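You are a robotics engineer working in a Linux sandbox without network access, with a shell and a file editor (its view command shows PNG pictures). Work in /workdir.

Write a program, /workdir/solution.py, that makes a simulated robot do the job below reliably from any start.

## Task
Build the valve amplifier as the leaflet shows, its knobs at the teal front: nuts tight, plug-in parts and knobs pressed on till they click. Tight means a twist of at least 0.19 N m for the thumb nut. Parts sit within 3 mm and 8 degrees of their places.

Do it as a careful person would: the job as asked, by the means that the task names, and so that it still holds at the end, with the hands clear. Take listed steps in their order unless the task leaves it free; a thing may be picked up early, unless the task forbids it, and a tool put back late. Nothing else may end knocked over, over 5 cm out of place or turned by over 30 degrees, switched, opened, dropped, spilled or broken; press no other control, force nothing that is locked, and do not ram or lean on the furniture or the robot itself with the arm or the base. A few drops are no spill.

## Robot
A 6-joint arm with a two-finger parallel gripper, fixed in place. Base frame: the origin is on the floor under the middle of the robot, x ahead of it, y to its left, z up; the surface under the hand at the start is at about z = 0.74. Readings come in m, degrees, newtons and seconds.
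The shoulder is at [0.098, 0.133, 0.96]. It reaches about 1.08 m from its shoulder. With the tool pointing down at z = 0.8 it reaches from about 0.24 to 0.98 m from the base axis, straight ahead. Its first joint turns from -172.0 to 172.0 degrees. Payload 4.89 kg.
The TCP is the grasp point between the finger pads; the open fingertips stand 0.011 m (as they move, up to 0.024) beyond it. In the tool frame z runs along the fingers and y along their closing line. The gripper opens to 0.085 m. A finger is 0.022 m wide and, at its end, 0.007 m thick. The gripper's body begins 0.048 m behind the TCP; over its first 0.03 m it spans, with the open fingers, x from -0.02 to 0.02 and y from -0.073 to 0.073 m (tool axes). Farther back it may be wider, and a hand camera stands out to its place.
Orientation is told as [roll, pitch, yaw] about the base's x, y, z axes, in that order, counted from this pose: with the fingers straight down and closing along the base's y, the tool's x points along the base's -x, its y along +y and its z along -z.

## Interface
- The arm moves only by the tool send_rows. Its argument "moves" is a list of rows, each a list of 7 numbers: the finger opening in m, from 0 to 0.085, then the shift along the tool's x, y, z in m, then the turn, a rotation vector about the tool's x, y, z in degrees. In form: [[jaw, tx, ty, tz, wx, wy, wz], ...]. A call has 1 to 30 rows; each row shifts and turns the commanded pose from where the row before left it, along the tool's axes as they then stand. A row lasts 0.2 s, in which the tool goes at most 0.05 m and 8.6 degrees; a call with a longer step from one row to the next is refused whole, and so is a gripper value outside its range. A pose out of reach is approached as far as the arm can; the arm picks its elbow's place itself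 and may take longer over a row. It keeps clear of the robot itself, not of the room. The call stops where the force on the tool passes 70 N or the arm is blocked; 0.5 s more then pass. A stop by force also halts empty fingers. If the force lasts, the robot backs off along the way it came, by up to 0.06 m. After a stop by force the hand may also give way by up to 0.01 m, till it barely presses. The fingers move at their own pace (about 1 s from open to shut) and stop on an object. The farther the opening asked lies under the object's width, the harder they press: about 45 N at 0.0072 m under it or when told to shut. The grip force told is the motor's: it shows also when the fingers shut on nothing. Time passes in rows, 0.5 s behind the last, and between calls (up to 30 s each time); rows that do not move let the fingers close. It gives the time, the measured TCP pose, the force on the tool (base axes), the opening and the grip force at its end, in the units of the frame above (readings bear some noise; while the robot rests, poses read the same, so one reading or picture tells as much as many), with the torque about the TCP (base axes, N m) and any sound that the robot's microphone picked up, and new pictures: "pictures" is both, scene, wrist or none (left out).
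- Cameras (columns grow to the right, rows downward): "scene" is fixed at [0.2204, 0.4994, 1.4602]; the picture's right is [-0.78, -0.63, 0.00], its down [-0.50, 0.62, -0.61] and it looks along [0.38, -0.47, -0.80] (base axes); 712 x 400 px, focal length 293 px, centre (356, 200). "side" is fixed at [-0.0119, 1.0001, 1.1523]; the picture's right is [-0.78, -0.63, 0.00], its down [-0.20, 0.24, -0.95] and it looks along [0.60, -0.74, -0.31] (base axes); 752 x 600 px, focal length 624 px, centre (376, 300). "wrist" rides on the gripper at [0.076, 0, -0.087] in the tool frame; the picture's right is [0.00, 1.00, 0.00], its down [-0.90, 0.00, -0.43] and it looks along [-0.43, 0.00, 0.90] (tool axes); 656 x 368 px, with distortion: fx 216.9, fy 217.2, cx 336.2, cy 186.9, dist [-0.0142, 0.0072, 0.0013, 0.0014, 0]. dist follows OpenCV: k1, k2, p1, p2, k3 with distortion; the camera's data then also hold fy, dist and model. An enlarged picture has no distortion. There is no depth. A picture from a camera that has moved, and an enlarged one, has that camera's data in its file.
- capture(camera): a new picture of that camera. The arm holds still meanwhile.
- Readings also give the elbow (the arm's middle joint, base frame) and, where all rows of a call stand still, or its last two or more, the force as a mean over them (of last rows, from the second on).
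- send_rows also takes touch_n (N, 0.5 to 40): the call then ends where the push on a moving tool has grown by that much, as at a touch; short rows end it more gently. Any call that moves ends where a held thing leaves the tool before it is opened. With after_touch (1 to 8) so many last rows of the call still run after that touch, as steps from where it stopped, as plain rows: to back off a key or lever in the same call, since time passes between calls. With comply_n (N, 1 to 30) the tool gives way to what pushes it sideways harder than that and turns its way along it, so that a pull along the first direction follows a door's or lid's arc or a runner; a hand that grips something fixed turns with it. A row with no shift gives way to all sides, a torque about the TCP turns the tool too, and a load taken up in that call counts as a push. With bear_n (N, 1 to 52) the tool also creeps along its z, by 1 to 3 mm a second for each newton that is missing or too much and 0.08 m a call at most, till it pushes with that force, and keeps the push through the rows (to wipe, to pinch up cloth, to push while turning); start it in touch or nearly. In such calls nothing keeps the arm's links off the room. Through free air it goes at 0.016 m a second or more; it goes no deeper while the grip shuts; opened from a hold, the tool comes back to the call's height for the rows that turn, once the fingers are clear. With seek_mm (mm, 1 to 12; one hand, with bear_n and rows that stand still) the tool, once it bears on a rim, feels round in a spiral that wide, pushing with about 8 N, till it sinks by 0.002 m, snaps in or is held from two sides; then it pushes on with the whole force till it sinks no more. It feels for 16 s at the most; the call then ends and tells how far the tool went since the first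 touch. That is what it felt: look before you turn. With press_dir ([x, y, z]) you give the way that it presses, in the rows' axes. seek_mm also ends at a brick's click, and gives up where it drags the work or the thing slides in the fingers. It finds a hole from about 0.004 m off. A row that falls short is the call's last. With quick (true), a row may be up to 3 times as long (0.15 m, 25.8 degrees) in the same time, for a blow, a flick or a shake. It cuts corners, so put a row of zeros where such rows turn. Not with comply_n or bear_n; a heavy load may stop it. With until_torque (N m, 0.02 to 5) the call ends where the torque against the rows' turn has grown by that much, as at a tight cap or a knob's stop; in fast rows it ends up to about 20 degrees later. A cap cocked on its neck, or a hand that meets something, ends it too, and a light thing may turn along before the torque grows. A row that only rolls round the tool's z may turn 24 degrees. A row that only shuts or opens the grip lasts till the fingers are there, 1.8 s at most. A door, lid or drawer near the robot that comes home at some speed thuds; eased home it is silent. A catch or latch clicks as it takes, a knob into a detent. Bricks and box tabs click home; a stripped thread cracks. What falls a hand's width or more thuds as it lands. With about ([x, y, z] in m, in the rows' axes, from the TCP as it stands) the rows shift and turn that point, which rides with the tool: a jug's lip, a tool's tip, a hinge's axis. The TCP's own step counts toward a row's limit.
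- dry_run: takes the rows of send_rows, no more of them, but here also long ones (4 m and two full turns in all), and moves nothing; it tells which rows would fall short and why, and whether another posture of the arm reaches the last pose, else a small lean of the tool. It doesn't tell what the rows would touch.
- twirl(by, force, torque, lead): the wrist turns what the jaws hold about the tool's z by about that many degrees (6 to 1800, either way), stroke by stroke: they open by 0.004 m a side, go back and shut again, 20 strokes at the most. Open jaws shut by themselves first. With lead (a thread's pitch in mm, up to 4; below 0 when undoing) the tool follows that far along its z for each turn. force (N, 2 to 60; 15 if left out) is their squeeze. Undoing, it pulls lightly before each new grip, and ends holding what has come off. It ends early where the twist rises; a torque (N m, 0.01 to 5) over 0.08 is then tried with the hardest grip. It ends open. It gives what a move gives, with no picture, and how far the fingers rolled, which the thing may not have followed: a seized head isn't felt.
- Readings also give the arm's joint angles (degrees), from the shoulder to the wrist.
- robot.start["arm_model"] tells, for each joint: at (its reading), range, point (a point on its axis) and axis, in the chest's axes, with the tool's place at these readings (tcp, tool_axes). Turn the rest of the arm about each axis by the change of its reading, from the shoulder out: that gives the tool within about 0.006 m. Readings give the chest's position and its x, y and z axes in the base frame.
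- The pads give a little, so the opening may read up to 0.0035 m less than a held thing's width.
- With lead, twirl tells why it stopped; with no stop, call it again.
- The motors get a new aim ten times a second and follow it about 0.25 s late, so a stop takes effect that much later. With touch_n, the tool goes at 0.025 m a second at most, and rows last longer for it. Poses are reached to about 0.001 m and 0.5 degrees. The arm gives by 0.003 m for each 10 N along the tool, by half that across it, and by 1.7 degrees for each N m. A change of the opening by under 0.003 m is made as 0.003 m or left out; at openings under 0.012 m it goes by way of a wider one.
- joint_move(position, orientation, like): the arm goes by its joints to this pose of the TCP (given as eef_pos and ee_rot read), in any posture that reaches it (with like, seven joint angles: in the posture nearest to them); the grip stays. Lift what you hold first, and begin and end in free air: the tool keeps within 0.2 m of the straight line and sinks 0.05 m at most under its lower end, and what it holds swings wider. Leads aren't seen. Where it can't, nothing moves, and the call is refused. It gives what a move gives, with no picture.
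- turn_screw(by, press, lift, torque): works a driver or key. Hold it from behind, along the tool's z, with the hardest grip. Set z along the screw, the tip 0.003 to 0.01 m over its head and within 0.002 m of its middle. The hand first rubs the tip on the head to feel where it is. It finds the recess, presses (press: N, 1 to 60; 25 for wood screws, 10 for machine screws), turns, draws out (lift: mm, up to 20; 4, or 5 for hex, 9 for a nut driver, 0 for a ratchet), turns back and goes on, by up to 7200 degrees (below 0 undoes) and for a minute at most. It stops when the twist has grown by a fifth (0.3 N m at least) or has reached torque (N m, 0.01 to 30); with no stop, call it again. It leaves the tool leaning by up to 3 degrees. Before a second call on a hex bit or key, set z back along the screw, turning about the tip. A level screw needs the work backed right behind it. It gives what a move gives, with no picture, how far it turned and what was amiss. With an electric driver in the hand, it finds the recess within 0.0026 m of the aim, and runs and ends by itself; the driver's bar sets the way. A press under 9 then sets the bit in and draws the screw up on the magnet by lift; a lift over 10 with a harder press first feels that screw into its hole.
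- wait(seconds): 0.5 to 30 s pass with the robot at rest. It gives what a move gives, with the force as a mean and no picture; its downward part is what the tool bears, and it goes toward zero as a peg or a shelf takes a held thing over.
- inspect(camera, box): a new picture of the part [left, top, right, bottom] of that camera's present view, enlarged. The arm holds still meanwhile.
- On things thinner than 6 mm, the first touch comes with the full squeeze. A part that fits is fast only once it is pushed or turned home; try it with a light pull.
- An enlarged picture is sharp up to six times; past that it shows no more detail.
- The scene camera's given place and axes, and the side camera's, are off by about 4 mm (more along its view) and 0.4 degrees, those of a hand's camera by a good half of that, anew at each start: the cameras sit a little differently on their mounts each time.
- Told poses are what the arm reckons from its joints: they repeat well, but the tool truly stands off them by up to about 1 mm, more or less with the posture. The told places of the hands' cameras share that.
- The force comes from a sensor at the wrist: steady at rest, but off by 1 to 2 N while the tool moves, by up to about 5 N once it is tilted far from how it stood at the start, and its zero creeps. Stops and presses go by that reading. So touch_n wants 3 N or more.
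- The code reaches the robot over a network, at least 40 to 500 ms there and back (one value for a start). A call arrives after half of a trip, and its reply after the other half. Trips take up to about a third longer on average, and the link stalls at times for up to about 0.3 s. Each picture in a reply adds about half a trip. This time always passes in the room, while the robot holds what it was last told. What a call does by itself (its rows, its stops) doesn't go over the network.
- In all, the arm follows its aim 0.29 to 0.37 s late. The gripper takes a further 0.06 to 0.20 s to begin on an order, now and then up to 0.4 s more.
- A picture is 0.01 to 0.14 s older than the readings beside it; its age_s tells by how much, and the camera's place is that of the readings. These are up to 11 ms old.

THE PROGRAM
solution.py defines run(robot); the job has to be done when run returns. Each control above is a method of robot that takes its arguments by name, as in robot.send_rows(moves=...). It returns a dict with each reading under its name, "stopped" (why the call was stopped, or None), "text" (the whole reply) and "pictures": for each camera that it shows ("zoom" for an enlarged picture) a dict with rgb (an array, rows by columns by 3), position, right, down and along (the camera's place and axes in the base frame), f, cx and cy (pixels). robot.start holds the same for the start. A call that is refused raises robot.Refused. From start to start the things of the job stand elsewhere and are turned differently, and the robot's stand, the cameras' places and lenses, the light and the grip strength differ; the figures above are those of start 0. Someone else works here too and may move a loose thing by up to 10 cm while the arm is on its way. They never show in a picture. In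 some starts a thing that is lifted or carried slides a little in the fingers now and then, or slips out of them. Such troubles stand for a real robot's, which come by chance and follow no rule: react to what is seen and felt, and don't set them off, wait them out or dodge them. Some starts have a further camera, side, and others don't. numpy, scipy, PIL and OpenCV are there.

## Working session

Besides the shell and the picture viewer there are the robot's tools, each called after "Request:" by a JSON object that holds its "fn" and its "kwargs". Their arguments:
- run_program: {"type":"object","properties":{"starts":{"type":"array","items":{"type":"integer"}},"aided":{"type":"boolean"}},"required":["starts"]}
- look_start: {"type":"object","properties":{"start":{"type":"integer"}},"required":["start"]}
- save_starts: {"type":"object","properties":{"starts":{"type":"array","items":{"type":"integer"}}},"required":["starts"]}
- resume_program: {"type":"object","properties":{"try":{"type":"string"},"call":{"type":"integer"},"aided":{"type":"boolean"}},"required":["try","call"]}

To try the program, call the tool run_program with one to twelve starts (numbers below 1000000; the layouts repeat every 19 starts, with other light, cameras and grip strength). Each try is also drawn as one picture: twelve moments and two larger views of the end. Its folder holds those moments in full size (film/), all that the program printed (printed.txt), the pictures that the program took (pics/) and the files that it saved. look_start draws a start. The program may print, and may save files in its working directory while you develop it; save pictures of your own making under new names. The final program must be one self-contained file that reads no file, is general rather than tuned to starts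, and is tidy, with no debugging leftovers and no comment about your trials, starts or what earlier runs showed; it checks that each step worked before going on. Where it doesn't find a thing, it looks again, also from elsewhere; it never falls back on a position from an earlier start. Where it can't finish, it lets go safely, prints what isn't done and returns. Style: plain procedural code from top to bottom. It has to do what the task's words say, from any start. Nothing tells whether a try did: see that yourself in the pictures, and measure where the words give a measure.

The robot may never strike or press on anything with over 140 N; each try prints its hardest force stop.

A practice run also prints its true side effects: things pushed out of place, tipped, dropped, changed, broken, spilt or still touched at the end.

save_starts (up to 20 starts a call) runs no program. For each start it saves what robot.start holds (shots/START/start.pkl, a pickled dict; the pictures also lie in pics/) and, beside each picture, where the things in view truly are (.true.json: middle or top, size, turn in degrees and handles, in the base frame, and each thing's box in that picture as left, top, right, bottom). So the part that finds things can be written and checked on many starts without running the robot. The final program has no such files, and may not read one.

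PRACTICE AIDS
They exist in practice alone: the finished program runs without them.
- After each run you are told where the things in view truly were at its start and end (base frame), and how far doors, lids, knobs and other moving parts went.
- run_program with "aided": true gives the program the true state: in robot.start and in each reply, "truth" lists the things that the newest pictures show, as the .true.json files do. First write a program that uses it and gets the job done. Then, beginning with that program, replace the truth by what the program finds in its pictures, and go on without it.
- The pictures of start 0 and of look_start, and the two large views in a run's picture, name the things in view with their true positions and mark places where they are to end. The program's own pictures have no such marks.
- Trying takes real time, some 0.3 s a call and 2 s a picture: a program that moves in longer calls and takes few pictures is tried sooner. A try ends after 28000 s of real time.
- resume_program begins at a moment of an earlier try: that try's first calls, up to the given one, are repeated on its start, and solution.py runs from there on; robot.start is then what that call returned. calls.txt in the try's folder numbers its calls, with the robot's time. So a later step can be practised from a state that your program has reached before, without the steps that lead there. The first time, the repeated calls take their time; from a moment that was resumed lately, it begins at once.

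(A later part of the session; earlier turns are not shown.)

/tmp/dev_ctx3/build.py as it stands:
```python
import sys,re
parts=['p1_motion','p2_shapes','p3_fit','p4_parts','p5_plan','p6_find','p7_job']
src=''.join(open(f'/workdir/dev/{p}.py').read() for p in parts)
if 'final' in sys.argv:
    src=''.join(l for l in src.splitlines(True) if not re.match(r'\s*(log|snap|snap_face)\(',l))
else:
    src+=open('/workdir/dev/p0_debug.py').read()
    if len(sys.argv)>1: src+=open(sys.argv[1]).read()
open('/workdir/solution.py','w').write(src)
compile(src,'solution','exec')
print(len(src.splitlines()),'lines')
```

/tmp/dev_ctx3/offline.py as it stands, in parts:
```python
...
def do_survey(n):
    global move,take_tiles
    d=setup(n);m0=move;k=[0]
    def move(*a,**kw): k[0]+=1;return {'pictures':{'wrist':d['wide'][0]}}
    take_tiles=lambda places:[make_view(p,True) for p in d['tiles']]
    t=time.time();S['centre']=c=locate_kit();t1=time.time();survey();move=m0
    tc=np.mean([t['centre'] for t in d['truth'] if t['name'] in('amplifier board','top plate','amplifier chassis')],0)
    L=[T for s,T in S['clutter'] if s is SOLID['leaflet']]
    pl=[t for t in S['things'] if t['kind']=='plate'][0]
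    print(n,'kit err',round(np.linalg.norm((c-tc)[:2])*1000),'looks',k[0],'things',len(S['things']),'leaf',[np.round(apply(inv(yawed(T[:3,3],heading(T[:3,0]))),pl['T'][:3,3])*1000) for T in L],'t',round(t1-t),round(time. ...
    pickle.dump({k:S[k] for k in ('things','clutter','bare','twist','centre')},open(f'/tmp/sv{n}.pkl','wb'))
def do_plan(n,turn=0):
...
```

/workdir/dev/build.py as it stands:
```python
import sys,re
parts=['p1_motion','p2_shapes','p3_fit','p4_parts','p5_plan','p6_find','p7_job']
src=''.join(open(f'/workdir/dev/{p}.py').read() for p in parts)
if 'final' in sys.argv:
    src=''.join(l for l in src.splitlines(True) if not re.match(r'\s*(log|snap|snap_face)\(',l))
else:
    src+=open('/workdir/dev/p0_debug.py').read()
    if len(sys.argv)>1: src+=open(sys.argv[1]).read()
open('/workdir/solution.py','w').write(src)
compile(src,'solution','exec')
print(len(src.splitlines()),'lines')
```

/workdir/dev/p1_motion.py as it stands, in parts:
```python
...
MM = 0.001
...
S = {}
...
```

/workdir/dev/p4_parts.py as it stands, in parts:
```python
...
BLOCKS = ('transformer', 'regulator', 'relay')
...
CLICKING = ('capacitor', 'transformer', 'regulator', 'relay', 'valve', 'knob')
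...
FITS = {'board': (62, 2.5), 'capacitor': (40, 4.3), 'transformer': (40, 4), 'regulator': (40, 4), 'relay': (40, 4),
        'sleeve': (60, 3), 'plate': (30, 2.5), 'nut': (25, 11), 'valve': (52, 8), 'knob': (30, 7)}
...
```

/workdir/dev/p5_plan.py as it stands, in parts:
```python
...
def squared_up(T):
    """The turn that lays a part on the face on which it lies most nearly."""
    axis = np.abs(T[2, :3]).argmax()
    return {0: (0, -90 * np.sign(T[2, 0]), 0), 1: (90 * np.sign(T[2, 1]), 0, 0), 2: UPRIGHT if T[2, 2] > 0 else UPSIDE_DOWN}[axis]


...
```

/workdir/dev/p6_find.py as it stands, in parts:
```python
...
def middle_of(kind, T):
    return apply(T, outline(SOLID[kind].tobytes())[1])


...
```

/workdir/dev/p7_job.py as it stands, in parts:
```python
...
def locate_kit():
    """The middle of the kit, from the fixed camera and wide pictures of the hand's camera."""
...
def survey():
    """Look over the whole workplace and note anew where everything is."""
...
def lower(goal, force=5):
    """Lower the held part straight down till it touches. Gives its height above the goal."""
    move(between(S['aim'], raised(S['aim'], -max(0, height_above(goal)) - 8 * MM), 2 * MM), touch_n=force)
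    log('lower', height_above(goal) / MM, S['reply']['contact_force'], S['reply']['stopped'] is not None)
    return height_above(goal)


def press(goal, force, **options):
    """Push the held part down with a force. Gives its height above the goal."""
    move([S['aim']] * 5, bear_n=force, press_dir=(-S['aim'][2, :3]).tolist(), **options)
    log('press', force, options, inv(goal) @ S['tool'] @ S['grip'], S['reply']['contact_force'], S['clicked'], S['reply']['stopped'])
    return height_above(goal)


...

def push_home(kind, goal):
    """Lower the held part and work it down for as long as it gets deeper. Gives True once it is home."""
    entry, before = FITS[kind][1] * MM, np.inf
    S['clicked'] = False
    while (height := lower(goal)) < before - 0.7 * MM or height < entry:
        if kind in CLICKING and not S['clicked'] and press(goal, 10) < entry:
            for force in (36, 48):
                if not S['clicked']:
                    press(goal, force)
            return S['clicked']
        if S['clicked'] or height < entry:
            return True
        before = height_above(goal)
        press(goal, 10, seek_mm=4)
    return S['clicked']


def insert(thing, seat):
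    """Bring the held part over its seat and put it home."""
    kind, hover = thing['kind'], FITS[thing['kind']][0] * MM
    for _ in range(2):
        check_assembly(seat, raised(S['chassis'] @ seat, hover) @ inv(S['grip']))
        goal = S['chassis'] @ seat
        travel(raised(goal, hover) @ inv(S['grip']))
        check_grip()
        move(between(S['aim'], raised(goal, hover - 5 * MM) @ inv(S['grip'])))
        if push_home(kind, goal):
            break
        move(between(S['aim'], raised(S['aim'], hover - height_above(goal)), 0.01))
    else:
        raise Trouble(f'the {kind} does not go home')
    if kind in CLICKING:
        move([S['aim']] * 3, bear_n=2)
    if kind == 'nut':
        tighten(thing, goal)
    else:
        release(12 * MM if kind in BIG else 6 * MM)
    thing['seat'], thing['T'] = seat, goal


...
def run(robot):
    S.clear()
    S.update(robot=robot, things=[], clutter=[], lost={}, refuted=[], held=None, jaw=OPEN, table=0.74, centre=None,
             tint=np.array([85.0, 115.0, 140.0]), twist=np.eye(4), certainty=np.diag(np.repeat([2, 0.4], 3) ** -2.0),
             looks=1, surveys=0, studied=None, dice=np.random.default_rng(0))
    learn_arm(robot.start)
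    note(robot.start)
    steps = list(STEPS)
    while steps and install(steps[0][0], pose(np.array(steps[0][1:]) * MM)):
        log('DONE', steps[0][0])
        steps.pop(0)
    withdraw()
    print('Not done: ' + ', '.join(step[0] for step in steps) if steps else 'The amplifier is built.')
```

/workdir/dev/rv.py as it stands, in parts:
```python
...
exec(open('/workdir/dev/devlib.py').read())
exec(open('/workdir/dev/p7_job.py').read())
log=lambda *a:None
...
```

```bash
cd /workdir; python3 - <<'E'
def swap(f,start,end,new):
    s=open('dev/'+f).read(); a=s.index(start); b=s.index(end,a) if end else len(s); open('dev/'+f,'w').write(s[:a]+new+s[b:])
swap('p7_job.py','def push_home','def insert','''def push_home(kind, goal):
    """Lower the held part and work it down for as long as it gets deeper. Gives True once it is home."""
    entry, before, S['clicked'] = FITS[kind][1] * MM, np.inf, False
    for _ in range(4):
        height = lower(goal)
        if kind in CLICKING and not S['clicked']:
            height = press(goal, 10)
        if height < entry or S['clicked'] or height > before - 0.7 * MM:
            break
        before = height
        press(goal, 10, seek_mm=4)
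    for force in (36, 45) if kind in CLICKING and height < entry else ():
        if not S['clicked']:
            press(goal, force)
    return S['clicked'] if kind in CLICKING else height < entry


''')
s=open('dev/offline.py').read()
s=s.replace("lost={},","lost={}, refuted=[],").replace("t=time.time();S['centre']=c=locate_kit();t1=time.time();survey();move=m0","t=t1=time.time();survey();c=S['centre'];move=m0")
s=s.replace("    pickle.dump({k:S[k] for k in ('things'","    print('   ',[(t['kind'][:3],squared_up(t['T']),round(min(np.linalg.norm(middle_of(t['kind'],t['T'])-u['centre']) for u in d['truth'])*1000,1)) for t in S['things'] if t['kind'] in BLOCKS])\n    pickle.dump({k:S[k] for k in ('things'")
open('dev/offline.py','w').write(s)
E
python3 dev/build.py; (python3 dev/offline.py s 0 > /tmp/s0.txt 2>&1 & python3 dev/offline.py s 1 > /tmp/s1.txt 2>&1; wait); cat /tmp/s0.txt /tmp/s1.txt | sed 's/np.float64//g' | cut -c1-170
```

```text
1535 lines
0 kit err 5 looks 1 things 22 leaf [array([ 62., -85.,  22.])] t 0 21
    [('rel', (0, (90.0), 0), (1.8)), ('reg', (0, (90.0), 0), (1.7)), ('tra', (0, 0, 0), (1.2))]
2 kit err 3 looks 1 things 22 leaf [array([ 79., -85.,  17.])] t 0 22
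    [('reg', (0, (90.0), 0), (1.7)), ('rel', (0, (90.0), 0), (2.5)), ('tra', (0, 0, 0), (2.1))]
4 kit err 2 looks 1 things 22 leaf [array([ 23., -94.,  17.])] t 0 21
    [('reg', (0, (90.0), 0), (0.5)), ('tra', (0, 0, 0), (0.3)), ('rel', (0, (90.0), 0), (0.4))]
6 kit err 4 looks 1 things 22 leaf [array([  53., -114.,   18.])] t 0 20
    [('rel', (0, (90.0), 0), (2.3)), ('reg', (0, (90.0), 0), (2.0)), ('tra', (0, 0, 0), (2.2))]
8 kit err 4 looks 1 things 22 leaf [array([ 27., -95.,  16.])] t 0 19
    [('tra', (0, 0, 0), (1.7)), ('reg', (0, (90.0), 0), (1.5)), ('rel', (0, (90.0), 0), (1.0))]
10 kit err 2 looks 1 things 22 leaf [array([ 50., -88.,  17.])] t 0 20
    [('reg', (0, (90.0), 0), (0.5)), ('tra', (0, 0, 0), (1.1)), ('rel', (0, (90.0), 0), (1.4))]
12 kit err 2 looks 1 things 22 leaf [array([ 43., -92.,  17.])] t 0 20
    [('rel', (0, (90.0), 0), (0.2)), ('reg', (0, (90.0), 0), (0.9)), ('tra', (0, 0, 0), (0.3))]
14 kit err 4 looks 1 things 22 leaf [array([ 44., -97.,  16.])] t 0 19
    [('rel', (0, (90.0), 0), (1.3)), ('reg', (0, (90.0), 0), (1.4)), ('tra', (0, 0, 0), (0.3))]
16 kit err 2 looks 1 things 22 leaf [array([  38., -130.,   21.])] t 0 18
    [('rel', (0, (90.0), 0), (1.5)), ('reg', (0, (90.0), 0), (2.3)), ('tra', (0, 0, 0), (2.1))]
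18 kit err 3 looks 1 things 22 leaf [array([ 36., -97.,  17.])] t 0 17
    [('rel', (0, (90.0), 0), (1.5)), ('reg', (0, (90.0), 0), (1.7)), ('tra', (0, 0, 0), (1.5))]
1 kit err 6 looks 1 things 22 leaf [array([  50., -117.,   18.])] t 0 21
    [('rel', (0, (90.0), 0), (2.0)), ('reg', (0, (90.0), 0), (2.6)), ('tra', (0, 0, 0), (3.3))]
3 kit err 3 looks 1 things 22 leaf [array([ -12., -108.,   16.])] t 0 20
    [('rel', (0, (90.0), 0), (1.1)), ('reg', (0, (90.0), 0), (1.7)), ('tra', (0, 0, 0), (1.5))]
5 kit err 3 looks 1 things 22 leaf [array([ 43., -93.,  18.])] t 0 21
    [('reg', (0, (90.0), 0), (0.7)), ('rel', (0, (90.0), 0), (0.2)), ('tra', (0, 0, 0), (0.4))]
7 kit err 3 looks 1 things 22 leaf [array([ 32., -90.,  12.])] t 0 19
    [('reg', (0, (90.0), 0), (5.0)), ('rel', (0, (90.0), 0), (3.5)), ('tra', (0, 0, 0), (3.8))]
9 kit err 1 looks 1 things 22 leaf [array([ 11., -85.,  17.])] t 0 20
    [('rel', (0, (90.0), 0), (1.3)), ('reg', (0, (90.0), 0), (0.3)), ('tra', (0, 0, 0), (0.6))]
11 kit err 2 looks 1 things 22 leaf [array([ 48., -83.,  19.])] t 0 19
    [('reg', (0, (90.0), 0), (0.6)), ('tra', (0, 0, 0), (0.9)), ('rel', (0, (90.0), 0), (1.0))]
13 kit err 2 looks 1 things 22 leaf [array([  32., -101.,   17.])] t 0 19
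    [('rel', (0, (90.0), 0), (1.0)), ('reg', (0, (90.0), 0), (1.2)), ('tra', (0, 0, 0), (1.3))]
15 kit err 1 looks 1 things 22 leaf [array([ 38., -81.,  15.])] t 0 18
    [('rel', (0, (90.0), 0), (0.8)), ('reg', (0, (90.0), 0), (0.6)), ('tra', (0, 0, 0), (1.1))]
17 kit err 4 looks 1 things 22 leaf [array([  44., -101.,   15.])] t 0 18
    [('rel', (0, (90.0), 0), (0.7)), ('reg', (0, (90.0), 0), (1.3)), ('tra', (0, 0, 0), (1.3))]
```

```bash
cd /workdir; (python3 dev/offline.py p 0 0 > /tmp/s0.txt 2>&1 & python3 dev/offline.py p 1 0 > /tmp/s1.txt 2>&1; wait); cat /tmp/s0.txt /tmp/s1.txt | cut -c1-260; python3 dev/mock.py 8 2>&1 | tail -5 | cut -c1-200
```

```text
0 t17/3 boa(15,9,13) cap(45,8,7) cap(0,10,8)(55,7,8) reg(55,8,8)(0,20,3) rel(0,8,7)(45,8,7)(0,18,3)
2 t19/3 cap(0,9,8)(45,8,7) cap(0,10,8)(55,7,8) reg(35,9,7)(0,20,3) rel(55,8,8)(0,18,3)
4 t16/3 cap(55,7,8) cap(55,7,8) reg(35,9,7)(0,20,3) rel(55,8,8)(0,18,3)
6 t17/4 boa(15,9,13) cap(0,10,8)(45,8,7) cap(0,9,8)(45,8,7) reg(55,8,8)(0,20,3) rel(37,13,12)?a(45,8,7)(0,18,3)
8 t16/3 cap(55,7,8) cap(35,8,7) reg(45,8,7)(0,20,3) rel(55,8,8)(0,18,3)
10 t14/3 boa(23,26,17) cap(0,6,8)(55,7,8) cap(15,10,9)(55,7,8) reg(35,9,7)(0,20,3) rel(35,9,7)(0,18,3) pla(15,11,15)
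12 t21/3 cap(0,7,8)(55,7,8) cap(55,7,8) reg(15,13,12)(55,8,8)(0,20,3) rel(0,8,7)(55,8,8)(0,18,3)
14 t20/4 boa(27,13,17) cap(0,10,8)(55,7,8) cap(0,9,8)(45,8,7) reg(45,8,7)(0,20,3) rel(15,11,10)(55,8,8)(0,18,3) pla(15,11,15)
16 t20/4 cap(0,10,8)(55,7,8) cap(15,10,9)(55,7,8) reg(55,8,8)(0,20,3) rel(45,6,7)(0,18,3) sle(15,20,19)
18 t19/4 cap(45,1,7) cap(15,10,9)(55,7,8) reg(55,8,8)(0,20,3) rel(55,8,8)(0,18,3)
1 t14/4 boa(22,26,17) cap(0,7,8)(45,8,7) cap(35,4,7) tra(23,14,12) reg(35,9,7)(0,20,3) rel(0,8,7)(55,8,8)(0,18,3)
3 t18/3 boa(8,11,16) cap(45,8,7) cap(55,7,8) reg(55,8,8)(0,11,3) rel(45,8,7)(0,18,3) val(15,22,26)
5 t16/3 cap(45,8,7) cap(0,9,8)(45,8,7) reg(45,4,7)(0,20,3) rel(55,8,8)(0,18,3)
7 t11/4 boa(18,14,13) cap(35,7,7) cap(45,8,7) reg(0,10,8)(45,8,7)(0,20,3) rel(35,9,7)(0,18,3)
9 t16/3 boa(15,9,13) cap(45,8,7) cap(55,7,8) tra(15,15,13) reg(45,16,15)?b(55,8,8)(0,20,3) rel(35,3,7)(0,18,3)
11 t15/3 cap(0,8,8)(55,7,8) cap(45,8,7) reg(35,9,7)(0,20,3) rel(45,8,7)(0,18,3) sle(15,20,19)
13 t15/3 boa(23,13,17) cap(0,9,8)(45,8,7) cap(45,8,7) tra(15,15,13) reg(45,8,7)(0,20,3) rel(55,8,8)(0,18,3)
15 t20/4 boa(15,9,13) cap(0,9,8)(45,8,7) cap(0,10,8)(45,7,7) reg(0,10,8)(55,8,8)(0,20,3) rel(45,8,7)(0,18,3)
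17 t21/4 boa(16,9,13) cap(0,10,8)(55,7,8) cap(45,8,7) reg(0,10,8)(55,7,8)(0,20,3) rel(0,8,7)(55,8,8)(0,18,3)
  File "<string>", line 1420, in advance
  File "<string>", line 1148, in loose
  File "<string>", line 1075, in survey
  File "<string>", line 1041, in locate_kit
KeyError: 'pictures'
```

Request:
{"fn": "run_program", "kwargs": {"starts": [38,39,40,41,42,43,44,45,47,48,49,52]}}

```text
start 38: the program ran to its end; ended at 1932 s after 498 calls; force stops 0; side effects: none; picture: runs/022_start38/film.png
truly, at the start (base frame, m): amplifier chassis middle [0.574, 0.376, 0.776], turned 90.0 degrees; amplifier board middle [0.797, 0.591, 0.78], turned -88.0 degrees; top plate middle [0.798, 0.335, 0.764], turned -91.0 degrees; spacer sleeve middle [0.45, 0.246, 0.757], turned 169.0 degrees; spacer sleeve middle [0.45, 0.086, 0.757], turned 165.0 degrees; spacer sleeve middle [0.764, 0.061, 0.757], turned -166.0 degrees; spacer sleeve middle [0.683, 0.308, 0.757], turned -131.0 degrees; transformer middle [0.551, 0.662, 0.754], turned -90.0 degrees; speaker relay middle [0.745, 0.464, 0.75], turned 85.0 degrees; finned regulator middle [0.437, 0.504, 0.748], turned 168.0 degrees; can capacitor middle [0.424, 0.414, 0.751], turned 148.0 degrees; can capacitor middle [0.622, 0.673, 0.751], turned -84.0 degrees; radio valve middle [0.726, 0.189, 0.779], turned -69.0 degrees; radio valve middle [0.745, 0.138, 0.779], turned -69.0 degrees; control knob middle [0.665, 0.543, 0.748], turned -57.0 degrees; control knob middle [0.535, 0.509, 0.748], turned -81.0 degrees
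truly, at the end (base frame, m): amplifier chassis middle [0.572, 0.375, 0.776], turned 89.0 degrees; amplifier board middle [0.57, 0.376, 0.789], turned 89.0 degrees; top plate middle [0.571, 0.376, 0.809], turned 88.0 degrees; spacer sleeve middle [0.62, 0.456, 0.782], turned -177.0 degrees; spacer sleeve middle [0.521, 0.296, 0.782], turned -180.0 degrees; spacer sleeve middle [0.525, 0.458, 0.782], turned -138.0 degrees; spacer sleeve middle [0.616, 0.294, 0.782], turned 170.0 degrees; transformer middle [0.533, 0.377, 0.779], turned 89.0 degrees; speaker relay middle [0.577, 0.311, 0.778], turned 89.0 degrees; finned regulator middle [0.58, 0.441, 0.78], turned -92.0 degrees; can capacitor middle [0.535, 0.327, 0.78], turned 166.0 degrees; can capacitor middle [0.538, 0.427, 0.78], turned -79.0 degrees; radio valve middle [0.726, 0.189, 0.779], turned -69.0 degrees; radio valve middle [0.745, 0.138, 0.779], turned -69.0 degrees; control knob middle [0.665, 0.543, 0.748], turned -57.0 degrees; control knob middle [0.535, 0.509, 0.748], turned -81.0 degrees
nut: the nut did not run down tight
nut: the nut is not where it was
nut: the nut cannot be gripped where it lies
nut: the nut cannot be gripped where it lies
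nut: the nut cannot be gripped where it lies
nut: the nut cannot be gripped where it lies
nut: the arm fell short of its aim
nut: the arm fell short of its aim
nut: the arm fell short of its aim
nut: the arm fell short of its aim
nut: the arm fell short of its aim
nut: the arm fell short of its aim
nut: the arm fell short of its aim
Not done: nut, valve, valve, knob, knob, knob

start 39: the program ran to its end; ended at 54 s after 20 calls; force stops 0; side effects: none; picture: runs/022_start39/film.png
truly, at the start (base frame, m): amplifier chassis middle [0.552, -0.476, 0.776], turned 4.0 degrees; amplifier board middle [0.781, -0.766, 0.78], turned 170.0 degrees; top plate middle [0.481, -0.766, 0.764], turned -179.0 degrees; spacer sleeve middle [0.29, -0.851, 0.757], turned 4.0 degrees; spacer sleeve middle [0.607, -0.672, 0.757], turned 116.0 degrees; spacer sleeve middle [0.292, -0.666, 0.757], turned 150.0 degrees; spacer sleeve middle [0.459, -0.598, 0.757], turned 20.0 degrees; transformer middle [0.853, -0.615, 0.754], turned 137.0 degrees; speaker relay middle [0.492, -0.665, 0.75], turned 94.0 degrees; finned regulator middle [0.804, -0.538, 0.748], turned 137.0 degrees; can capacitor middle [0.529, -0.582, 0.751], turned -23.0 degrees; can capacitor middle [0.401, -0.485, 0.751], turned -129.0 degrees; radio valve middle [0.321, -0.793, 0.779], turned 150.0 degrees; radio valve middle [0.274, -0.765, 0.779], turned 150.0 degrees; control knob middle [0.594, -0.585, 0.748], turned 169.0 degrees; control knob middle [0.695, -0.628, 0.748], turned 75.0 degrees
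truly, at the end (base frame, m): amplifier chassis middle [0.552, -0.476, 0.776], turned 4.0 degrees; amplifier board middle [0.781, -0.766, 0.78], turned 170.0 degrees; top plate middle [0.481, -0.766, 0.764], turned -179.0 degrees; spacer sleeve middle [0.29, -0.851, 0.757], turned 4.0 degrees; spacer sleeve middle [0.607, -0.672, 0.757], turned 116.0 degrees; spacer sleeve middle [0.292, -0.666, 0.757], turned 150.0 degrees; spacer sleeve middle [0.459, -0.598, 0.757], turned 20.0 degrees; transformer middle [0.853, -0.615, 0.754], turned 137.0 degrees; speaker relay middle [0.492, -0.665, 0.75], turned 94.0 degrees; finned regulator middle [0.804, -0.538, 0.748], turned 137.0 degrees; can capacitor middle [0.529, -0.582, 0.751], turned -23.0 degrees; can capacitor middle [0.401, -0.485, 0.751], turned -129.0 degrees; radio valve middle [0.321, -0.793, 0.779], turned 150.0 degrees; radio valve middle [0.274, -0.765, 0.779], turned 150.0 degrees; control knob middle [0.594, -0.585, 0.748], turned 169.0 degrees; control knob middle [0.695, -0.628, 0.748], turned 75.0 degrees
board: the arm fell short of its aim
board: the arm fell short of its aim
board: the arm fell short of its aim
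board: the arm fell short of its aim
board: the arm fell short of its aim
board: the arm fell short of its aim
board: the arm fell short of its aim
board: the arm fell short of its aim
board: the arm fell short of its aim
board: the arm fell short of its aim
board: the arm fell short of its aim
board: the arm fell short of its aim
Not done: board, capacitor, capacitor, transformer, regulator, relay, sleeve, sleeve, sleeve, sleeve, plate, nut, nut, nut, nut, valve, valve, knob, knob, knob

start 40: the program ran to its end; ended at 1705 s after 556 calls; force stops 0; side effects: none; picture: runs/022_start40/film.png
truly, at the start (base frame, m): amplifier chassis middle [0.593, 0.237, 0.776], turned -31.0 degrees; amplifier board middle [0.795, 0.413, 0.78], turned -90.0 degrees; top plate middle [0.792, 0.201, 0.764], turned -91.0 degrees; spacer sleeve middle [0.545, -0.005, 0.757], turned 75.0 degrees; spacer sleeve middle [0.664, 0.065, 0.757], turned -172.0 degrees; spacer sleeve middle [0.55, 0.052, 0.757], turned 12.0 degrees; spacer sleeve middle [0.581, -0.016, 0.757], turned 40.0 degrees; transformer middle [0.391, 0.34, 0.754], turned 144.0 degrees; speaker relay middle [0.682, 0.517, 0.75], turned -57.0 degrees; finned regulator middle [0.612, 0.502, 0.748], turned -145.0 degrees; can capacitor middle [0.516, 0.381, 0.751], turned 140.0 degrees; can capacitor middle [0.544, 0.503, 0.751], turned -135.0 degrees; radio valve middle [0.749, 0.062, 0.779], turned -59.0 degrees; radio valve middle [0.777, 0.016, 0.779], turned -59.0 degrees; control knob middle [0.7, 0.388, 0.748], turned -19.0 degrees; control knob middle [0.643, 0.385, 0.748], turned -80.0 degrees
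truly, at the end (base frame, m): amplifier chassis middle [0.593, 0.237, 0.776], turned -30.0 degrees; amplifier board middle [0.593, 0.239, 0.789], turned -31.0 degrees; top plate middle [0.593, 0.239, 0.809], turned -30.0 degrees; spacer sleeve middle [0.687, 0.239, 0.782], turned 81.0 degrees; spacer sleeve middle [0.638, 0.156, 0.782], turned -76.0 degrees; spacer sleeve middle [0.499, 0.238, 0.782], turned 6.0 degrees; spacer sleeve middle [0.548, 0.321, 0.782], turned 153.0 degrees; transformer middle [0.612, 0.271, 0.779], turned -31.0 degrees; speaker relay middle [0.532, 0.264, 0.778], turned -31.0 degrees; finned regulator middle [0.644, 0.198, 0.78], turned 149.0 degrees; can capacitor middle [0.566, 0.293, 0.78], turned 106.0 degrees; can capacitor middle [0.653, 0.242, 0.78], turned 29.0 degrees; radio valve middle [0.571, 0.251, 0.802], turned 15.0 degrees; radio valve middle [0.614, 0.225, 0.802], turned -30.0 degrees; control knob middle [0.604, 0.187, 0.812], turned -92.0 degrees; control knob middle [0.542, 0.224, 0.812], turned -82.0 degrees
capacitor: the fingers did not close on the capacitor
The amplifier is built.

start 41: the program ran to its end; ended at 1727 s after 580 calls; force stops 0; side effects: none; picture: runs/022_start41/film.png
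truly, at the start (base frame, m): amplifier chassis middle [0.536, -0.305, 0.776], turned -1.0 degrees; amplifier board middle [0.729, -0.068, 0.779], turned -86.0 degrees; top plate middle [0.719, -0.306, 0.764], turned -85.0 degrees; spacer sleeve middle [0.406, -0.319, 0.757], turned 28.0 degrees; spacer sleeve middle [0.574, -0.567, 0.757], turned -91.0 degrees; spacer sleeve middle [0.566, -0.527, 0.757], turned -114.0 degrees; spacer sleeve middle [0.467, -0.454, 0.757], turned -179.0 degrees; transformer middle [0.545, 0.026, 0.754], turned 155.0 degrees; speaker relay middle [0.632, 0.032, 0.75], turned -29.0 degrees; finned regulator middle [0.485, -0.049, 0.748], turned 78.0 degrees; can capacitor middle [0.361, -0.106, 0.751], turned -151.0 degrees; can capacitor middle [0.542, -0.413, 0.751], turned 73.0 degrees; radio valve middle [0.725, -0.526, 0.779], turned -59.0 degrees; radio valve middle [0.753, -0.573, 0.779], turned -59.0 degrees; control knob middle [0.582, -0.136, 0.748], turned -102.0 degrees; control knob middle [0.452, -0.204, 0.748], turned -88.0 degrees
truly, at the end (base frame, m): amplifier chassis middle [0.535, -0.304, 0.776], turned -1.0 degrees; amplifier board middle [0.535, -0.303, 0.789], turned 0.0 degrees; top plate middle [0.535, -0.303, 0.809], turned -1.0 degrees; spacer sleeve middle [0.453, -0.35, 0.782], turned 54.0 degrees; spacer sleeve middle [0.616, -0.256, 0.782], turned -47.0 degrees; spacer sleeve middle [0.455, -0.254, 0.782], turned -68.0 degrees; spacer sleeve middle [0.616, -0.351, 0.782], turned -164.0 degrees; transformer middle [0.535, -0.266, 0.779], turned 0.0 degrees; speaker relay middle [0.47, -0.311, 0.778], turned 0.0 degrees; finned regulator middle [0.6, -0.312, 0.78], turned 180.0 degrees; can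 capacitor middle [0.585, -0.27, 0.78], turned -106.0 degrees; can capacitor middle [0.485, -0.269, 0.78], turned 133.0 degrees; radio valve middle [0.51, -0.304, 0.802], turned -76.0 degrees; radio valve middle [0.56, -0.304, 0.802], turned -61.0 degrees; control knob middle [0.535, -0.342, 0.812], turned -80.0 degrees; control knob middle [0.499, -0.341, 0.812], turned -77.0 degrees
nut: the nut slipped out of the fingers
nut: the nut slipped out of the fingers
nut: the nut slipped out of the fingers
The amplifier is built.

start 42: the program ran to its end; ended at 170 s after 60 calls; force stops 0; side effects: none; picture: runs/022_start42/film.png
truly, at the start (base frame, m): amplifier chassis middle [0.486, 0.464, 0.776], turned -49.0 degrees; amplifier board middle [0.444, 0.742, 0.78], turned -43.0 degrees; top plate middle [0.607, 0.568, 0.764], turned -48.0 degrees; spacer sleeve middle [0.702, 0.399, 0.757], turned 156.0 degrees; spacer sleeve middle [0.683, 0.287, 0.757], turned -30.0 degrees; spacer sleeve middle [0.371, 0.364, 0.757], turned -62.0 degrees; spacer sleeve middle [0.647, 0.15, 0.757], turned 50.0 degrees; transformer middle [0.203, 0.729, 0.754], turned -131.0 degrees; speaker relay middle [0.157, 0.597, 0.75], turned -18.0 degrees; finned regulator middle [0.313, 0.663, 0.748], turned 79.0 degrees; can capacitor middle [0.196, 0.518, 0.751], turned -97.0 degrees; can capacitor middle [0.255, 0.361, 0.751], turned 125.0 degrees; radio valve middle [0.73, 0.436, 0.779], turned -33.0 degrees; radio valve middle [0.775, 0.407, 0.779], turned -33.0 degrees; control knob middle [0.249, 0.51, 0.748], turned -45.0 degrees; control knob middle [0.313, 0.464, 0.748], turned -22.0 degrees
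truly, at the end (base frame, m): amplifier chassis middle [0.486, 0.464, 0.776], turned -49.0 degrees; amplifier board middle [0.444, 0.742, 0.78], turned -43.0 degrees; top plate middle [0.607, 0.568, 0.764], turned -48.0 degrees; spacer sleeve middle [0.702, 0.399, 0.757], turned 156.0 degrees; spacer sleeve middle [0.683, 0.287, 0.757], turned -30.0 degrees; spacer sleeve middle [0.371, 0.364, 0.757], turned -62.0 degrees; spacer sleeve middle [0.647, 0.15, 0.757], turned 50.0 degrees; transformer middle [0.203, 0.729, 0.754], turned -131.0 degrees; speaker relay middle [0.157, 0.597, 0.75], turned -18.0 degrees; finned regulator middle [0.313, 0.663, 0.748], turned 79.0 degrees; can capacitor middle [0.196, 0.518, 0.751], turned -97.0 degrees; can capacitor middle [0.255, 0.361, 0.751], turned 125.0 degrees; radio valve middle [0.73, 0.436, 0.779], turned -33.0 degrees; radio valve middle [0.775, 0.407, 0.779], turned -33.0 degrees; control knob middle [0.249, 0.51, 0.748], turned -45.0 degrees; control knob middle [0.313, 0.464, 0.748], turned -22.0 degrees
board: the arm fell short of its aim
board: the arm fell short of its aim
board: the arm fell short of its aim
board: the arm fell short of its aim
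board: the arm fell short of its aim
board: the arm fell short of its aim
board: the arm fell short of its aim
board: the arm fell short of its aim
board: the arm fell short of its aim
board: the arm fell short of its aim
board: the arm fell short of its aim
board: the arm fell short of its aim
Not done: board, capacitor, capacitor, transformer, regulator, relay, sleeve, sleeve, sleeve, sleeve, plate, nut, nut, nut, nut, valve, valve, knob, knob, knob

start 43: the program ran to its end; ended at 1784 s after 501 calls; force stops 0; side effects: none; picture: runs/022_start43/film.png
truly, at the start (base frame, m): amplifier chassis middle [0.454, 0.322, 0.776], turned -92.0 degrees; amplifier board middle [0.673, 0.509, 0.78], turned -94.0 degrees; top plate middle [0.735, 0.304, 0.764], turned -90.0 degrees; spacer sleeve middle [0.605, 0.342, 0.757], turned 89.0 degrees; spacer sleeve middle [0.539, -0.002, 0.757], turned -166.0 degrees; spacer sleeve middle [0.556, 0.275, 0.757], turned 136.0 degrees; spacer sleeve middle [0.632, 0.118, 0.757], turned -133.0 degrees; transformer middle [0.657, 0.653, 0.754], turned 112.0 degrees; speaker relay middle [0.446, 0.634, 0.75], turned -59.0 degrees; finned regulator middle [0.442, 0.57, 0.748], turned 38.0 degrees; can capacitor middle [0.606, 0.233, 0.751], turned 157.0 degrees; can capacitor middle [0.57, 0.422, 0.751], turned 36.0 degrees; radio valve middle [0.776, 0.127, 0.779], turned -124.0 degrees; radio valve middle [0.746, 0.082, 0.779], turned -124.0 degrees; control knob middle [0.557, 0.535, 0.748], turned -89.0 degrees; control knob middle [0.447, 0.471, 0.748], turned -123.0 degrees
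truly, at the end (base frame, m): amplifier chassis middle [0.451, 0.321, 0.776], turned -94.0 degrees; amplifier board middle [0.453, 0.32, 0.789], turned -93.0 degrees; top plate middle [0.453, 0.32, 0.809], turned -94.0 degrees; spacer sleeve middle [0.4, 0.243, 0.782], turned 100.0 degrees; spacer sleeve middle [0.496, 0.237, 0.782], turned -5.0 degrees; spacer sleeve middle [0.41, 0.404, 0.782], turned -128.0 degrees; spacer sleeve middle [0.505, 0.398, 0.782], turned -108.0 degrees; transformer middle [0.49, 0.318, 0.779], turned -93.0 degrees; speaker relay middle [0.448, 0.385, 0.778], turned -93.0 degrees; finned regulator middle [0.44, 0.256, 0.78], turned 87.0 degrees; can capacitor middle [0.489, 0.368, 0.78], turned -134.0 degrees; can capacitor middle [0.483, 0.268, 0.78], turned -32.0 degrees; radio valve middle [0.776, 0.127, 0.779], turned -124.0 degrees; radio valve middle [0.746, 0.082, 0.779], turned -124.0 degrees; control knob middle [0.56, 0.541, 0.748], turned -92.0 degrees; control knob middle [0.447, 0.471, 0.748], turned -123.0 degrees
relay: the relay is not where it was
relay: the relay is not where it was
nut: the nut did not run down tight
nut: the nut cannot be gripped where it lies
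nut: the nut cannot be gripped where it lies
nut: the nut cannot be gripped where it lies
nut: the nut cannot be gripped where it lies
nut: the nut cannot be gripped where it lies
nut: the nut cannot be gripped where it lies
nut: the nut cannot be gripped where it lies
nut: the nut cannot be gripped where it lies
nut: the nut cannot be gripped where it lies
nut: the nut cannot be gripped where it lies
nut: the nut cannot be gripped where it lies
Not done: nut, nut, valve, valve, knob, knob, knob

start 44: the program ran to its end; ended at 2007 s after 584 calls; force stops 0; side effects: none; picture: runs/022_start44/film.png
truly, at the start (base frame, m): amplifier chassis middle [0.512, 0.5, 0.776], turned 94.0 degrees; amplifier board middle [0.761, 0.609, 0.78], turned -88.0 degrees; top plate middle [0.762, 0.398, 0.764], turned -89.0 degrees; spacer sleeve middle [0.619, 0.423, 0.757], turned -167.0 degrees; spacer sleeve middle [0.528, 0.158, 0.757], turned 176.0 degrees; spacer sleeve middle [0.611, 0.313, 0.757], turned 53.0 degrees; spacer sleeve middle [0.831, 0.244, 0.757], turned -96.0 degrees; transformer middle [0.393, 0.662, 0.754], turned 4.0 degrees; speaker relay middle [0.709, 0.781, 0.75], turned -169.0 degrees; finned regulator middle [0.481, 0.73, 0.748], turned 144.0 degrees; can capacitor middle [0.597, 0.363, 0.751], turned 156.0 degrees; can capacitor middle [0.615, 0.68, 0.751], turned 45.0 degrees; radio valve middle [0.769, 0.225, 0.779], turned -117.0 degrees; radio valve middle [0.744, 0.177, 0.779], turned -117.0 degrees; control knob middle [0.671, 0.587, 0.748], turned -62.0 degrees; control knob middle [0.644, 0.528, 0.748], turned -63.0 degrees
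truly, at the end (base frame, m): amplifier chassis middle [0.512, 0.5, 0.776], turned 94.0 degrees; amplifier board middle [0.511, 0.5, 0.789], turned 94.0 degrees; top plate middle [0.511, 0.501, 0.809], turned 94.0 degrees; spacer sleeve middle [0.564, 0.422, 0.782], turned 153.0 degrees; spacer sleeve middle [0.469, 0.416, 0.782], turned -152.0 degrees; spacer sleeve middle [0.553, 0.584, 0.782], turned 73.0 degrees; spacer sleeve middle [0.457, 0.577, 0.782], turned -19.0 degrees; transformer middle [0.475, 0.497, 0.779], turned 94.0 degrees; speaker relay middle [0.525, 0.436, 0.778], turned 94.0 degrees; finned regulator middle [0.516, 0.565, 0.78], turned 94.0 degrees; can capacitor middle [0.482, 0.447, 0.78], turned -121.0 degrees; can capacitor middle [0.475, 0.547, 0.78], turned -169.0 degrees; radio valve middle [0.514, 0.475, 0.802], turned -129.0 degrees; radio valve middle [0.511, 0.525, 0.802], turned -86.0 degrees; control knob middle [0.548, 0.539, 0.812], turned -45.0 degrees; control knob middle [0.55, 0.503, 0.812], turned -9.0 degrees
capacitor: the fingers did not close on the capacitor
The amplifier is built.

start 45: the program ran to its end; ended at 545 s after 305 calls; force stops 0; side effects: none; picture: runs/022_start45/film.png
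truly, at the start (base frame, m): amplifier chassis middle [0.416, 0.284, 0.776], turned -93.0 degrees; amplifier board middle [0.701, 0.715, 0.774], turned -93.0 degrees; top plate middle [0.785, 0.304, 0.764], turned -90.0 degrees; spacer sleeve middle [0.57, 0.463, 0.757], turned -8.0 degrees; spacer sleeve middle [0.648, 0.125, 0.757], turned -49.0 degrees; spacer sleeve middle [0.761, 0.045, 0.757], turned 5.0 degrees; spacer sleeve middle [0.857, 0.093, 0.757], turned 9.0 degrees; transformer middle [0.459, 0.533, 0.754], turned 76.0 degrees; speaker relay middle [0.512, 0.627, 0.75], turned -102.0 degrees; finned regulator middle [0.673, 0.484, 0.748], turned 1.0 degrees; can capacitor middle [0.617, 0.414, 0.751], turned 102.0 degrees; can capacitor middle [0.681, 0.39, 0.751], turned 168.0 degrees; radio valve middle [0.739, 0.155, 0.779], turned -101.0 degrees; radio valve middle [0.728, 0.102, 0.779], turned -101.0 degrees; control knob middle [0.53, 0.393, 0.748], turned -67.0 degrees; control knob middle [0.719, 0.44, 0.748], turned -59.0 degrees
truly, at the end (base frame, m): amplifier chassis middle [0.403, 0.268, 0.776], turned -94.0 degrees; amplifier board middle [0.405, 0.267, 0.789], turned -94.0 degrees; top plate middle [0.785, 0.304, 0.764], turned -90.0 degrees; spacer sleeve middle [0.362, 0.352, 0.782], turned 59.0 degrees; spacer sleeve middle [0.351, 0.19, 0.782], turned -2.0 degrees; spacer sleeve middle [0.761, 0.045, 0.757], turned 5.0 degrees; spacer sleeve middle [0.857, 0.093, 0.757], turned 9.0 degrees; transformer middle [0.442, 0.265, 0.779], turned -94.0 degrees; speaker relay middle [0.401, 0.333, 0.778], turned -94.0 degrees; finned regulator middle [0.392, 0.203, 0.78], turned -94.0 degrees; can capacitor middle [0.442, 0.315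, 0.78], turned 26.0 degrees; can capacitor middle [0.435, 0.215, 0.78], turned 179.0 degrees; radio valve middle [0.739, 0.155, 0.779], turned -101.0 degrees; radio valve middle [0.728, 0.102, 0.779], turned -101.0 degrees; control knob middle [0.53, 0.393, 0.748], turned -67.0 degrees; control knob middle [0.719, 0.44, 0.748], turned -59.0 degrees
sleeve: the sleeve slipped out of the fingers
sleeve: the sleeve cannot be gripped where it lies
sleeve: the sleeve cannot be gripped where it lies
sleeve: the sleeve cannot be gripped where it lies
sleeve: the sleeve cannot be gripped where it lies
sleeve: the sleeve cannot be gripped where it lies
sleeve: the sleeve cannot be gripped where it lies
sleeve: the sleeve cannot be gripped where it lies
sleeve: the sleeve cannot be gripped where it lies
sleeve: the sleeve cannot be gripped where it lies
sleeve: the sleeve cannot be gripped where it lies
sleeve: the sleeve cannot be gripped where it lies
Not done: sleeve, sleeve, sleeve, plate, nut, nut, nut, nut, valve, valve, knob, knob, knob

start 47: the program ran to its end; ended at 1684 s after 566 calls; force stops 0; side effects: none; picture: runs/022_start47/film.png
truly, at the start (base frame, m): amplifier chassis middle [0.625, 0.385, 0.776], turned -77.0 degrees; amplifier board middle [0.835, 0.572, 0.78], turned -90.0 degrees; top plate middle [0.835, 0.354, 0.764], turned -90.0 degrees; spacer sleeve middle [0.485, 0.347, 0.757], turned -25.0 degrees; spacer sleeve middle [0.738, 0.351, 0.757], turned -60.0 degrees; spacer sleeve middle [0.745, 0.404, 0.757], turned 25.0 degrees; spacer sleeve middle [0.741, 0.146, 0.757], turned 178.0 degrees; transformer middle [0.705, 0.682, 0.754], turned 69.0 degrees; speaker relay middle [0.471, 0.425, 0.75], turned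 143.0 degrees; finned regulator middle [0.795, 0.713, 0.748], turned -1.0 degrees; can capacitor middle [0.494, 0.52, 0.751], turned 59.0 degrees; can capacitor middle [0.497, 0.654, 0.751], turned -48.0 degrees; radio valve middle [0.798, 0.224, 0.779], turned -89.0 degrees; radio valve middle [0.799, 0.17, 0.779], turned -89.0 degrees; control knob middle [0.674, 0.604, 0.748], turned -111.0 degrees; control knob middle [0.749, 0.523, 0.748], turned -82.0 degrees
truly, at the end (base frame, m): amplifier chassis middle [0.624, 0.384, 0.776], turned -77.0 degrees; amplifier board middle [0.625, 0.384, 0.789], turned -77.0 degrees; top plate middle [0.626, 0.384, 0.809], turned -77.0 degrees; spacer sleeve middle [0.598, 0.295, 0.782], turned -26.0 degrees; spacer sleeve middle [0.654, 0.474, 0.782], turned -26.0 degrees; spacer sleeve middle [0.56, 0.452, 0.782], turned 4.0 degrees; spacer sleeve middle [0.691, 0.316, 0.782], turned 141.0 degrees; transformer middle [0.661, 0.392, 0.779], turned -77.0 degrees; speaker relay middle [0.602, 0.445, 0.778], turned -77.0 degrees; finned regulator middle [0.631, 0.319, 0.78], turned -77.0 degrees; can capacitor middle [0.646, 0.44, 0.78], turned 41.0 degrees; can capacitor middle [0.669, 0.343, 0.78], turned 167.0 degrees; radio valve middle [0.619, 0.408, 0.802], turned -122.0 degrees; radio valve middle [0.63, 0.359, 0.802], turned -61.0 degrees; control knob middle [0.596, 0.34, 0.812], turned -79.0 degrees; control knob middle [0.579, 0.41, 0.812], turned -84.0 degrees
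The amplifier is built.

start 48: the program ran to its end; ended at 94 s after 30 calls; force stops 0; side effects: none; picture: runs/022_start48/film.png
truly, at the start (base frame, m): amplifier chassis middle [0.482, -0.646, 0.776], turned 176.0 degrees; amplifier board middle [0.678, -0.828, 0.78], turned 180.0 degrees; top plate middle [0.454, -0.835, 0.764], turned 180.0 degrees; spacer sleeve middle [0.291, -0.67, 0.757], turned -114.0 degrees; spacer sleeve middle [0.436, -0.742, 0.757], turned -58.0 degrees; spacer sleeve middle [0.242, -0.542, 0.757], turned 76.0 degrees; spacer sleeve middle [0.23, -0.608, 0.757], turned 93.0 degrees; transformer middle [0.625, -0.559, 0.754], turned -36.0 degrees; speaker relay middle [0.626, -0.485, 0.75], turned 108.0 degrees; finned regulator middle [0.505, -0.5, 0.748], turned -157.0 degrees; can capacitor middle [0.624, -0.709, 0.751], turned -69.0 degrees; can capacitor middle [0.731, -0.655, 0.751], turned 161.0 degrees; radio valve middle [0.244, -0.788, 0.779], turned 170.0 degrees; radio valve middle [0.191, -0.779, 0.779], turned 170.0 degrees; control knob middle [0.681, -0.552, 0.748], turned -148.0 degrees; control knob middle [0.623, -0.657, 0.748], turned 173.0 degrees
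truly, at the end (base frame, m): amplifier chassis middle [0.482, -0.646, 0.776], turned 176.0 degrees; amplifier board middle [0.678, -0.828, 0.78], turned 180.0 degrees; top plate middle [0.454, -0.835, 0.764], turned 180.0 degrees; spacer sleeve middle [0.291, -0.67, 0.757], turned -114.0 degrees; spacer sleeve middle [0.436, -0.742, 0.757], turned -58.0 degrees; spacer sleeve middle [0.242, -0.542, 0.757], turned 76.0 degrees; spacer sleeve middle [0.23, -0.608, 0.757], turned 93.0 degrees; transformer middle [0.625, -0.559, 0.754], turned -36.0 degrees; speaker relay middle [0.626, -0.485, 0.75], turned 108.0 degrees; finned regulator middle [0.505, -0.5, 0.748], turned -157.0 degrees; can capacitor middle [0.624, -0.709, 0.751], turned -69.0 degrees; can capacitor middle [0.731, -0.655, 0.751], turned 161.0 degrees; radio valve middle [0.244, -0.788, 0.779], turned 170.0 degrees; radio valve middle [0.191, -0.779, 0.779], turned 170.0 degrees; control knob middle [0.681, -0.552, 0.748], turned -148.0 degrees; control knob middle [0.623, -0.657, 0.748], turned 173.0 degrees
board: the arm fell short of its aim
board: the arm fell short of its aim
board: the arm fell short of its aim
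board: the arm fell short of its aim
board: the arm fell short of its aim
board: the arm fell short of its aim
board: the arm fell short of its aim
board: the arm fell short of its aim
board: the arm fell short of its aim
board: the arm fell short of its aim
board: the arm fell short of its aim
board: the arm fell short of its aim
Not done: board, capacitor, capacitor, transformer, regulator, relay, sleeve, sleeve, sleeve, sleeve, plate, nut, nut, nut, nut, valve, valve, knob, knob, knob

start 49: the program ran to its end; ended at 138 s after 49 calls; force stops 0; side effects: none; picture: runs/022_start49/film.png
truly, at the start (base frame, m): amplifier chassis middle [0.402, 0.52, 0.776], turned -49.0 degrees; amplifier board middle [0.385, 0.788, 0.78], turned 133.0 degrees; top plate middle [0.566, 0.628, 0.764], turned -45.0 degrees; spacer sleeve middle [0.811, 0.556, 0.757], turned 77.0 degrees; spacer sleeve middle [0.673, 0.472, 0.757], turned 30.0 degrees; spacer sleeve middle [0.297, 0.474, 0.757], turned 65.0 degrees; spacer sleeve middle [0.704, 0.449, 0.757], turned 98.0 degrees; transformer middle [0.16, 0.583, 0.754], turned 166.0 degrees; speaker relay middle [0.287, 0.712, 0.75], turned 47.0 degrees; finned regulator middle [0.221, 0.526, 0.748], turned -91.0 degrees; can capacitor middle [0.148, 0.71, 0.751], turned 97.0 degrees; can capacitor middle [0.344, 0.421, 0.751], turned 75.0 degrees; radio valve middle [0.551, 0.465, 0.779], turned -40.0 degrees; radio valve middle [0.592, 0.43, 0.779], turned -40.0 degrees; control knob middle [0.253, 0.684, 0.748], turned -55.0 degrees; control knob middle [0.297, 0.628, 0.748], turned -79.0 degrees
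truly, at the end (base frame, m): amplifier chassis middle [0.402, 0.52, 0.776], turned -49.0 degrees; amplifier board middle [0.385, 0.788, 0.78], turned 133.0 degrees; top plate middle [0.566, 0.628, 0.764], turned -45.0 degrees; spacer sleeve middle [0.811, 0.556, 0.757], turned 77.0 degrees; spacer sleeve middle [0.673, 0.472, 0.757], turned 30.0 degrees; spacer sleeve middle [0.297, 0.474, 0.757], turned 65.0 degrees; spacer sleeve middle [0.704, 0.449, 0.757], turned 98.0 degrees; transformer middle [0.16, 0.583, 0.754], turned 166.0 degrees; speaker relay middle [0.287, 0.712, 0.75], turned 47.0 degrees; finned regulator middle [0.221, 0.526, 0.748], turned -91.0 degrees; can capacitor middle [0.148, 0.71, 0.751], turned 97.0 degrees; can capacitor middle [0.344, 0.421, 0.751], turned 75.0 degrees; radio valve middle [0.551, 0.465, 0.779], turned -40.0 degrees; radio valve middle [0.592, 0.43, 0.779], turned -40.0 degrees; control knob middle [0.253, 0.684, 0.748], turned -55.0 degrees; control knob middle [0.297, 0.628, 0.748], turned -79.0 degrees
board: the arm fell short of its aim
board: the arm fell short of its aim
board: the arm fell short of its aim
board: the arm fell short of its aim
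board: the arm fell short of its aim
board: the arm fell short of its aim
board: the arm fell short of its aim
board: the arm fell short of its aim
board: the arm fell short of its aim
board: the arm fell short of its aim
board: the arm fell short of its aim
board: the arm fell short of its aim
Not done: board, capacitor, capacitor, transformer, regulator, relay, sleeve, sleeve, sleeve, sleeve, plate, nut, nut, nut, nut, valve, valve, knob, knob, knob

start 52: the program ran to its end; ended at 49 s after 18 calls; force stops 0; side effects: none; picture: runs/022_start52/film.png
truly, at the start (base frame, m): amplifier chassis middle [0.569, -0.491, 0.776], turned -163.0 degrees; amplifier board middle [0.75, -0.724, 0.776], turned 17.0 degrees; top plate middle [0.493, -0.785, 0.764], turned 179.0 degrees; spacer sleeve middle [0.491, -0.615, 0.757], turned -12.0 degrees; spacer sleeve middle [0.3, -0.638, 0.757], turned -106.0 degrees; spacer sleeve middle [0.25, -0.482, 0.757], turned 8.0 degrees; spacer sleeve middle [0.351, -0.767, 0.757], turned 82.0 degrees; transformer middle [0.515, -0.685, 0.754], turned 7.0 degrees; speaker relay middle [0.551, -0.617, 0.75], turned 105.0 degrees; finned regulator middle [0.851, -0.585, 0.748], turned -173.0 degrees; can capacitor middle [0.773, -0.525, 0.751], turned -14.0 degrees; can capacitor middle [0.745, -0.38, 0.751], turned 170.0 degrees; radio valve middle [0.293, -0.781, 0.779], turned 146.0 degrees; radio valve middle [0.248, -0.751, 0.779], turned 146.0 degrees; control knob middle [0.6, -0.661, 0.748], turned 153.0 degrees; control knob middle [0.654, -0.606, 0.748], turned -179.0 degrees
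truly, at the end (base frame, m): amplifier chassis middle [0.569, -0.491, 0.776], turned -163.0 degrees; amplifier board middle [0.75, -0.724, 0.776], turned 17.0 degrees; top plate middle [0.493, -0.785, 0.764], turned 179.0 degrees; spacer sleeve middle [0.491, -0.615, 0.757], turned -12.0 degrees; spacer sleeve middle [0.3, -0.638, 0.757], turned -106.0 degrees; spacer sleeve middle [0.25, -0.482, 0.757], turned 8.0 degrees; spacer sleeve middle [0.351, -0.767, 0.757], turned 82.0 degrees; transformer middle [0.515, -0.685, 0.754], turned 7.0 degrees; speaker relay middle [0.551, -0.617, 0.75], turned 105.0 degrees; finned regulator middle [0.851, -0.585, 0.748], turned -173.0 degrees; can capacitor middle [0.773, -0.525, 0.751], turned -14.0 degrees; can capacitor middle [0.745, -0.38, 0.751], turned 170.0 degrees; radio valve middle [0.293, -0.781, 0.779], turned 146.0 degrees; radio valve middle [0.248, -0.751, 0.779], turned 146.0 degrees; control knob middle [0.6, -0.661, 0.748], turned 153.0 degrees; control knob middle [0.654, -0.606, 0.748], turned -179.0 degrees
board: the arm fell short of its aim
board: the arm fell short of its aim
board: the arm fell short of its aim
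board: the arm fell short of its aim
board: the arm fell short of its aim
board: the arm fell short of its aim
board: the arm fell short of its aim
board: the arm fell short of its aim
board: the arm fell short of its aim
board: the arm fell short of its aim
board: the arm fell short of its aim
board: the arm fell short of its aim
Not done: board, capacitor, capacitor, transformer, regulator, relay, sleeve, sleeve, sleeve, sleeve, plate, nut, nut, nut, nut, valve, valve, knob, knob, knob
```

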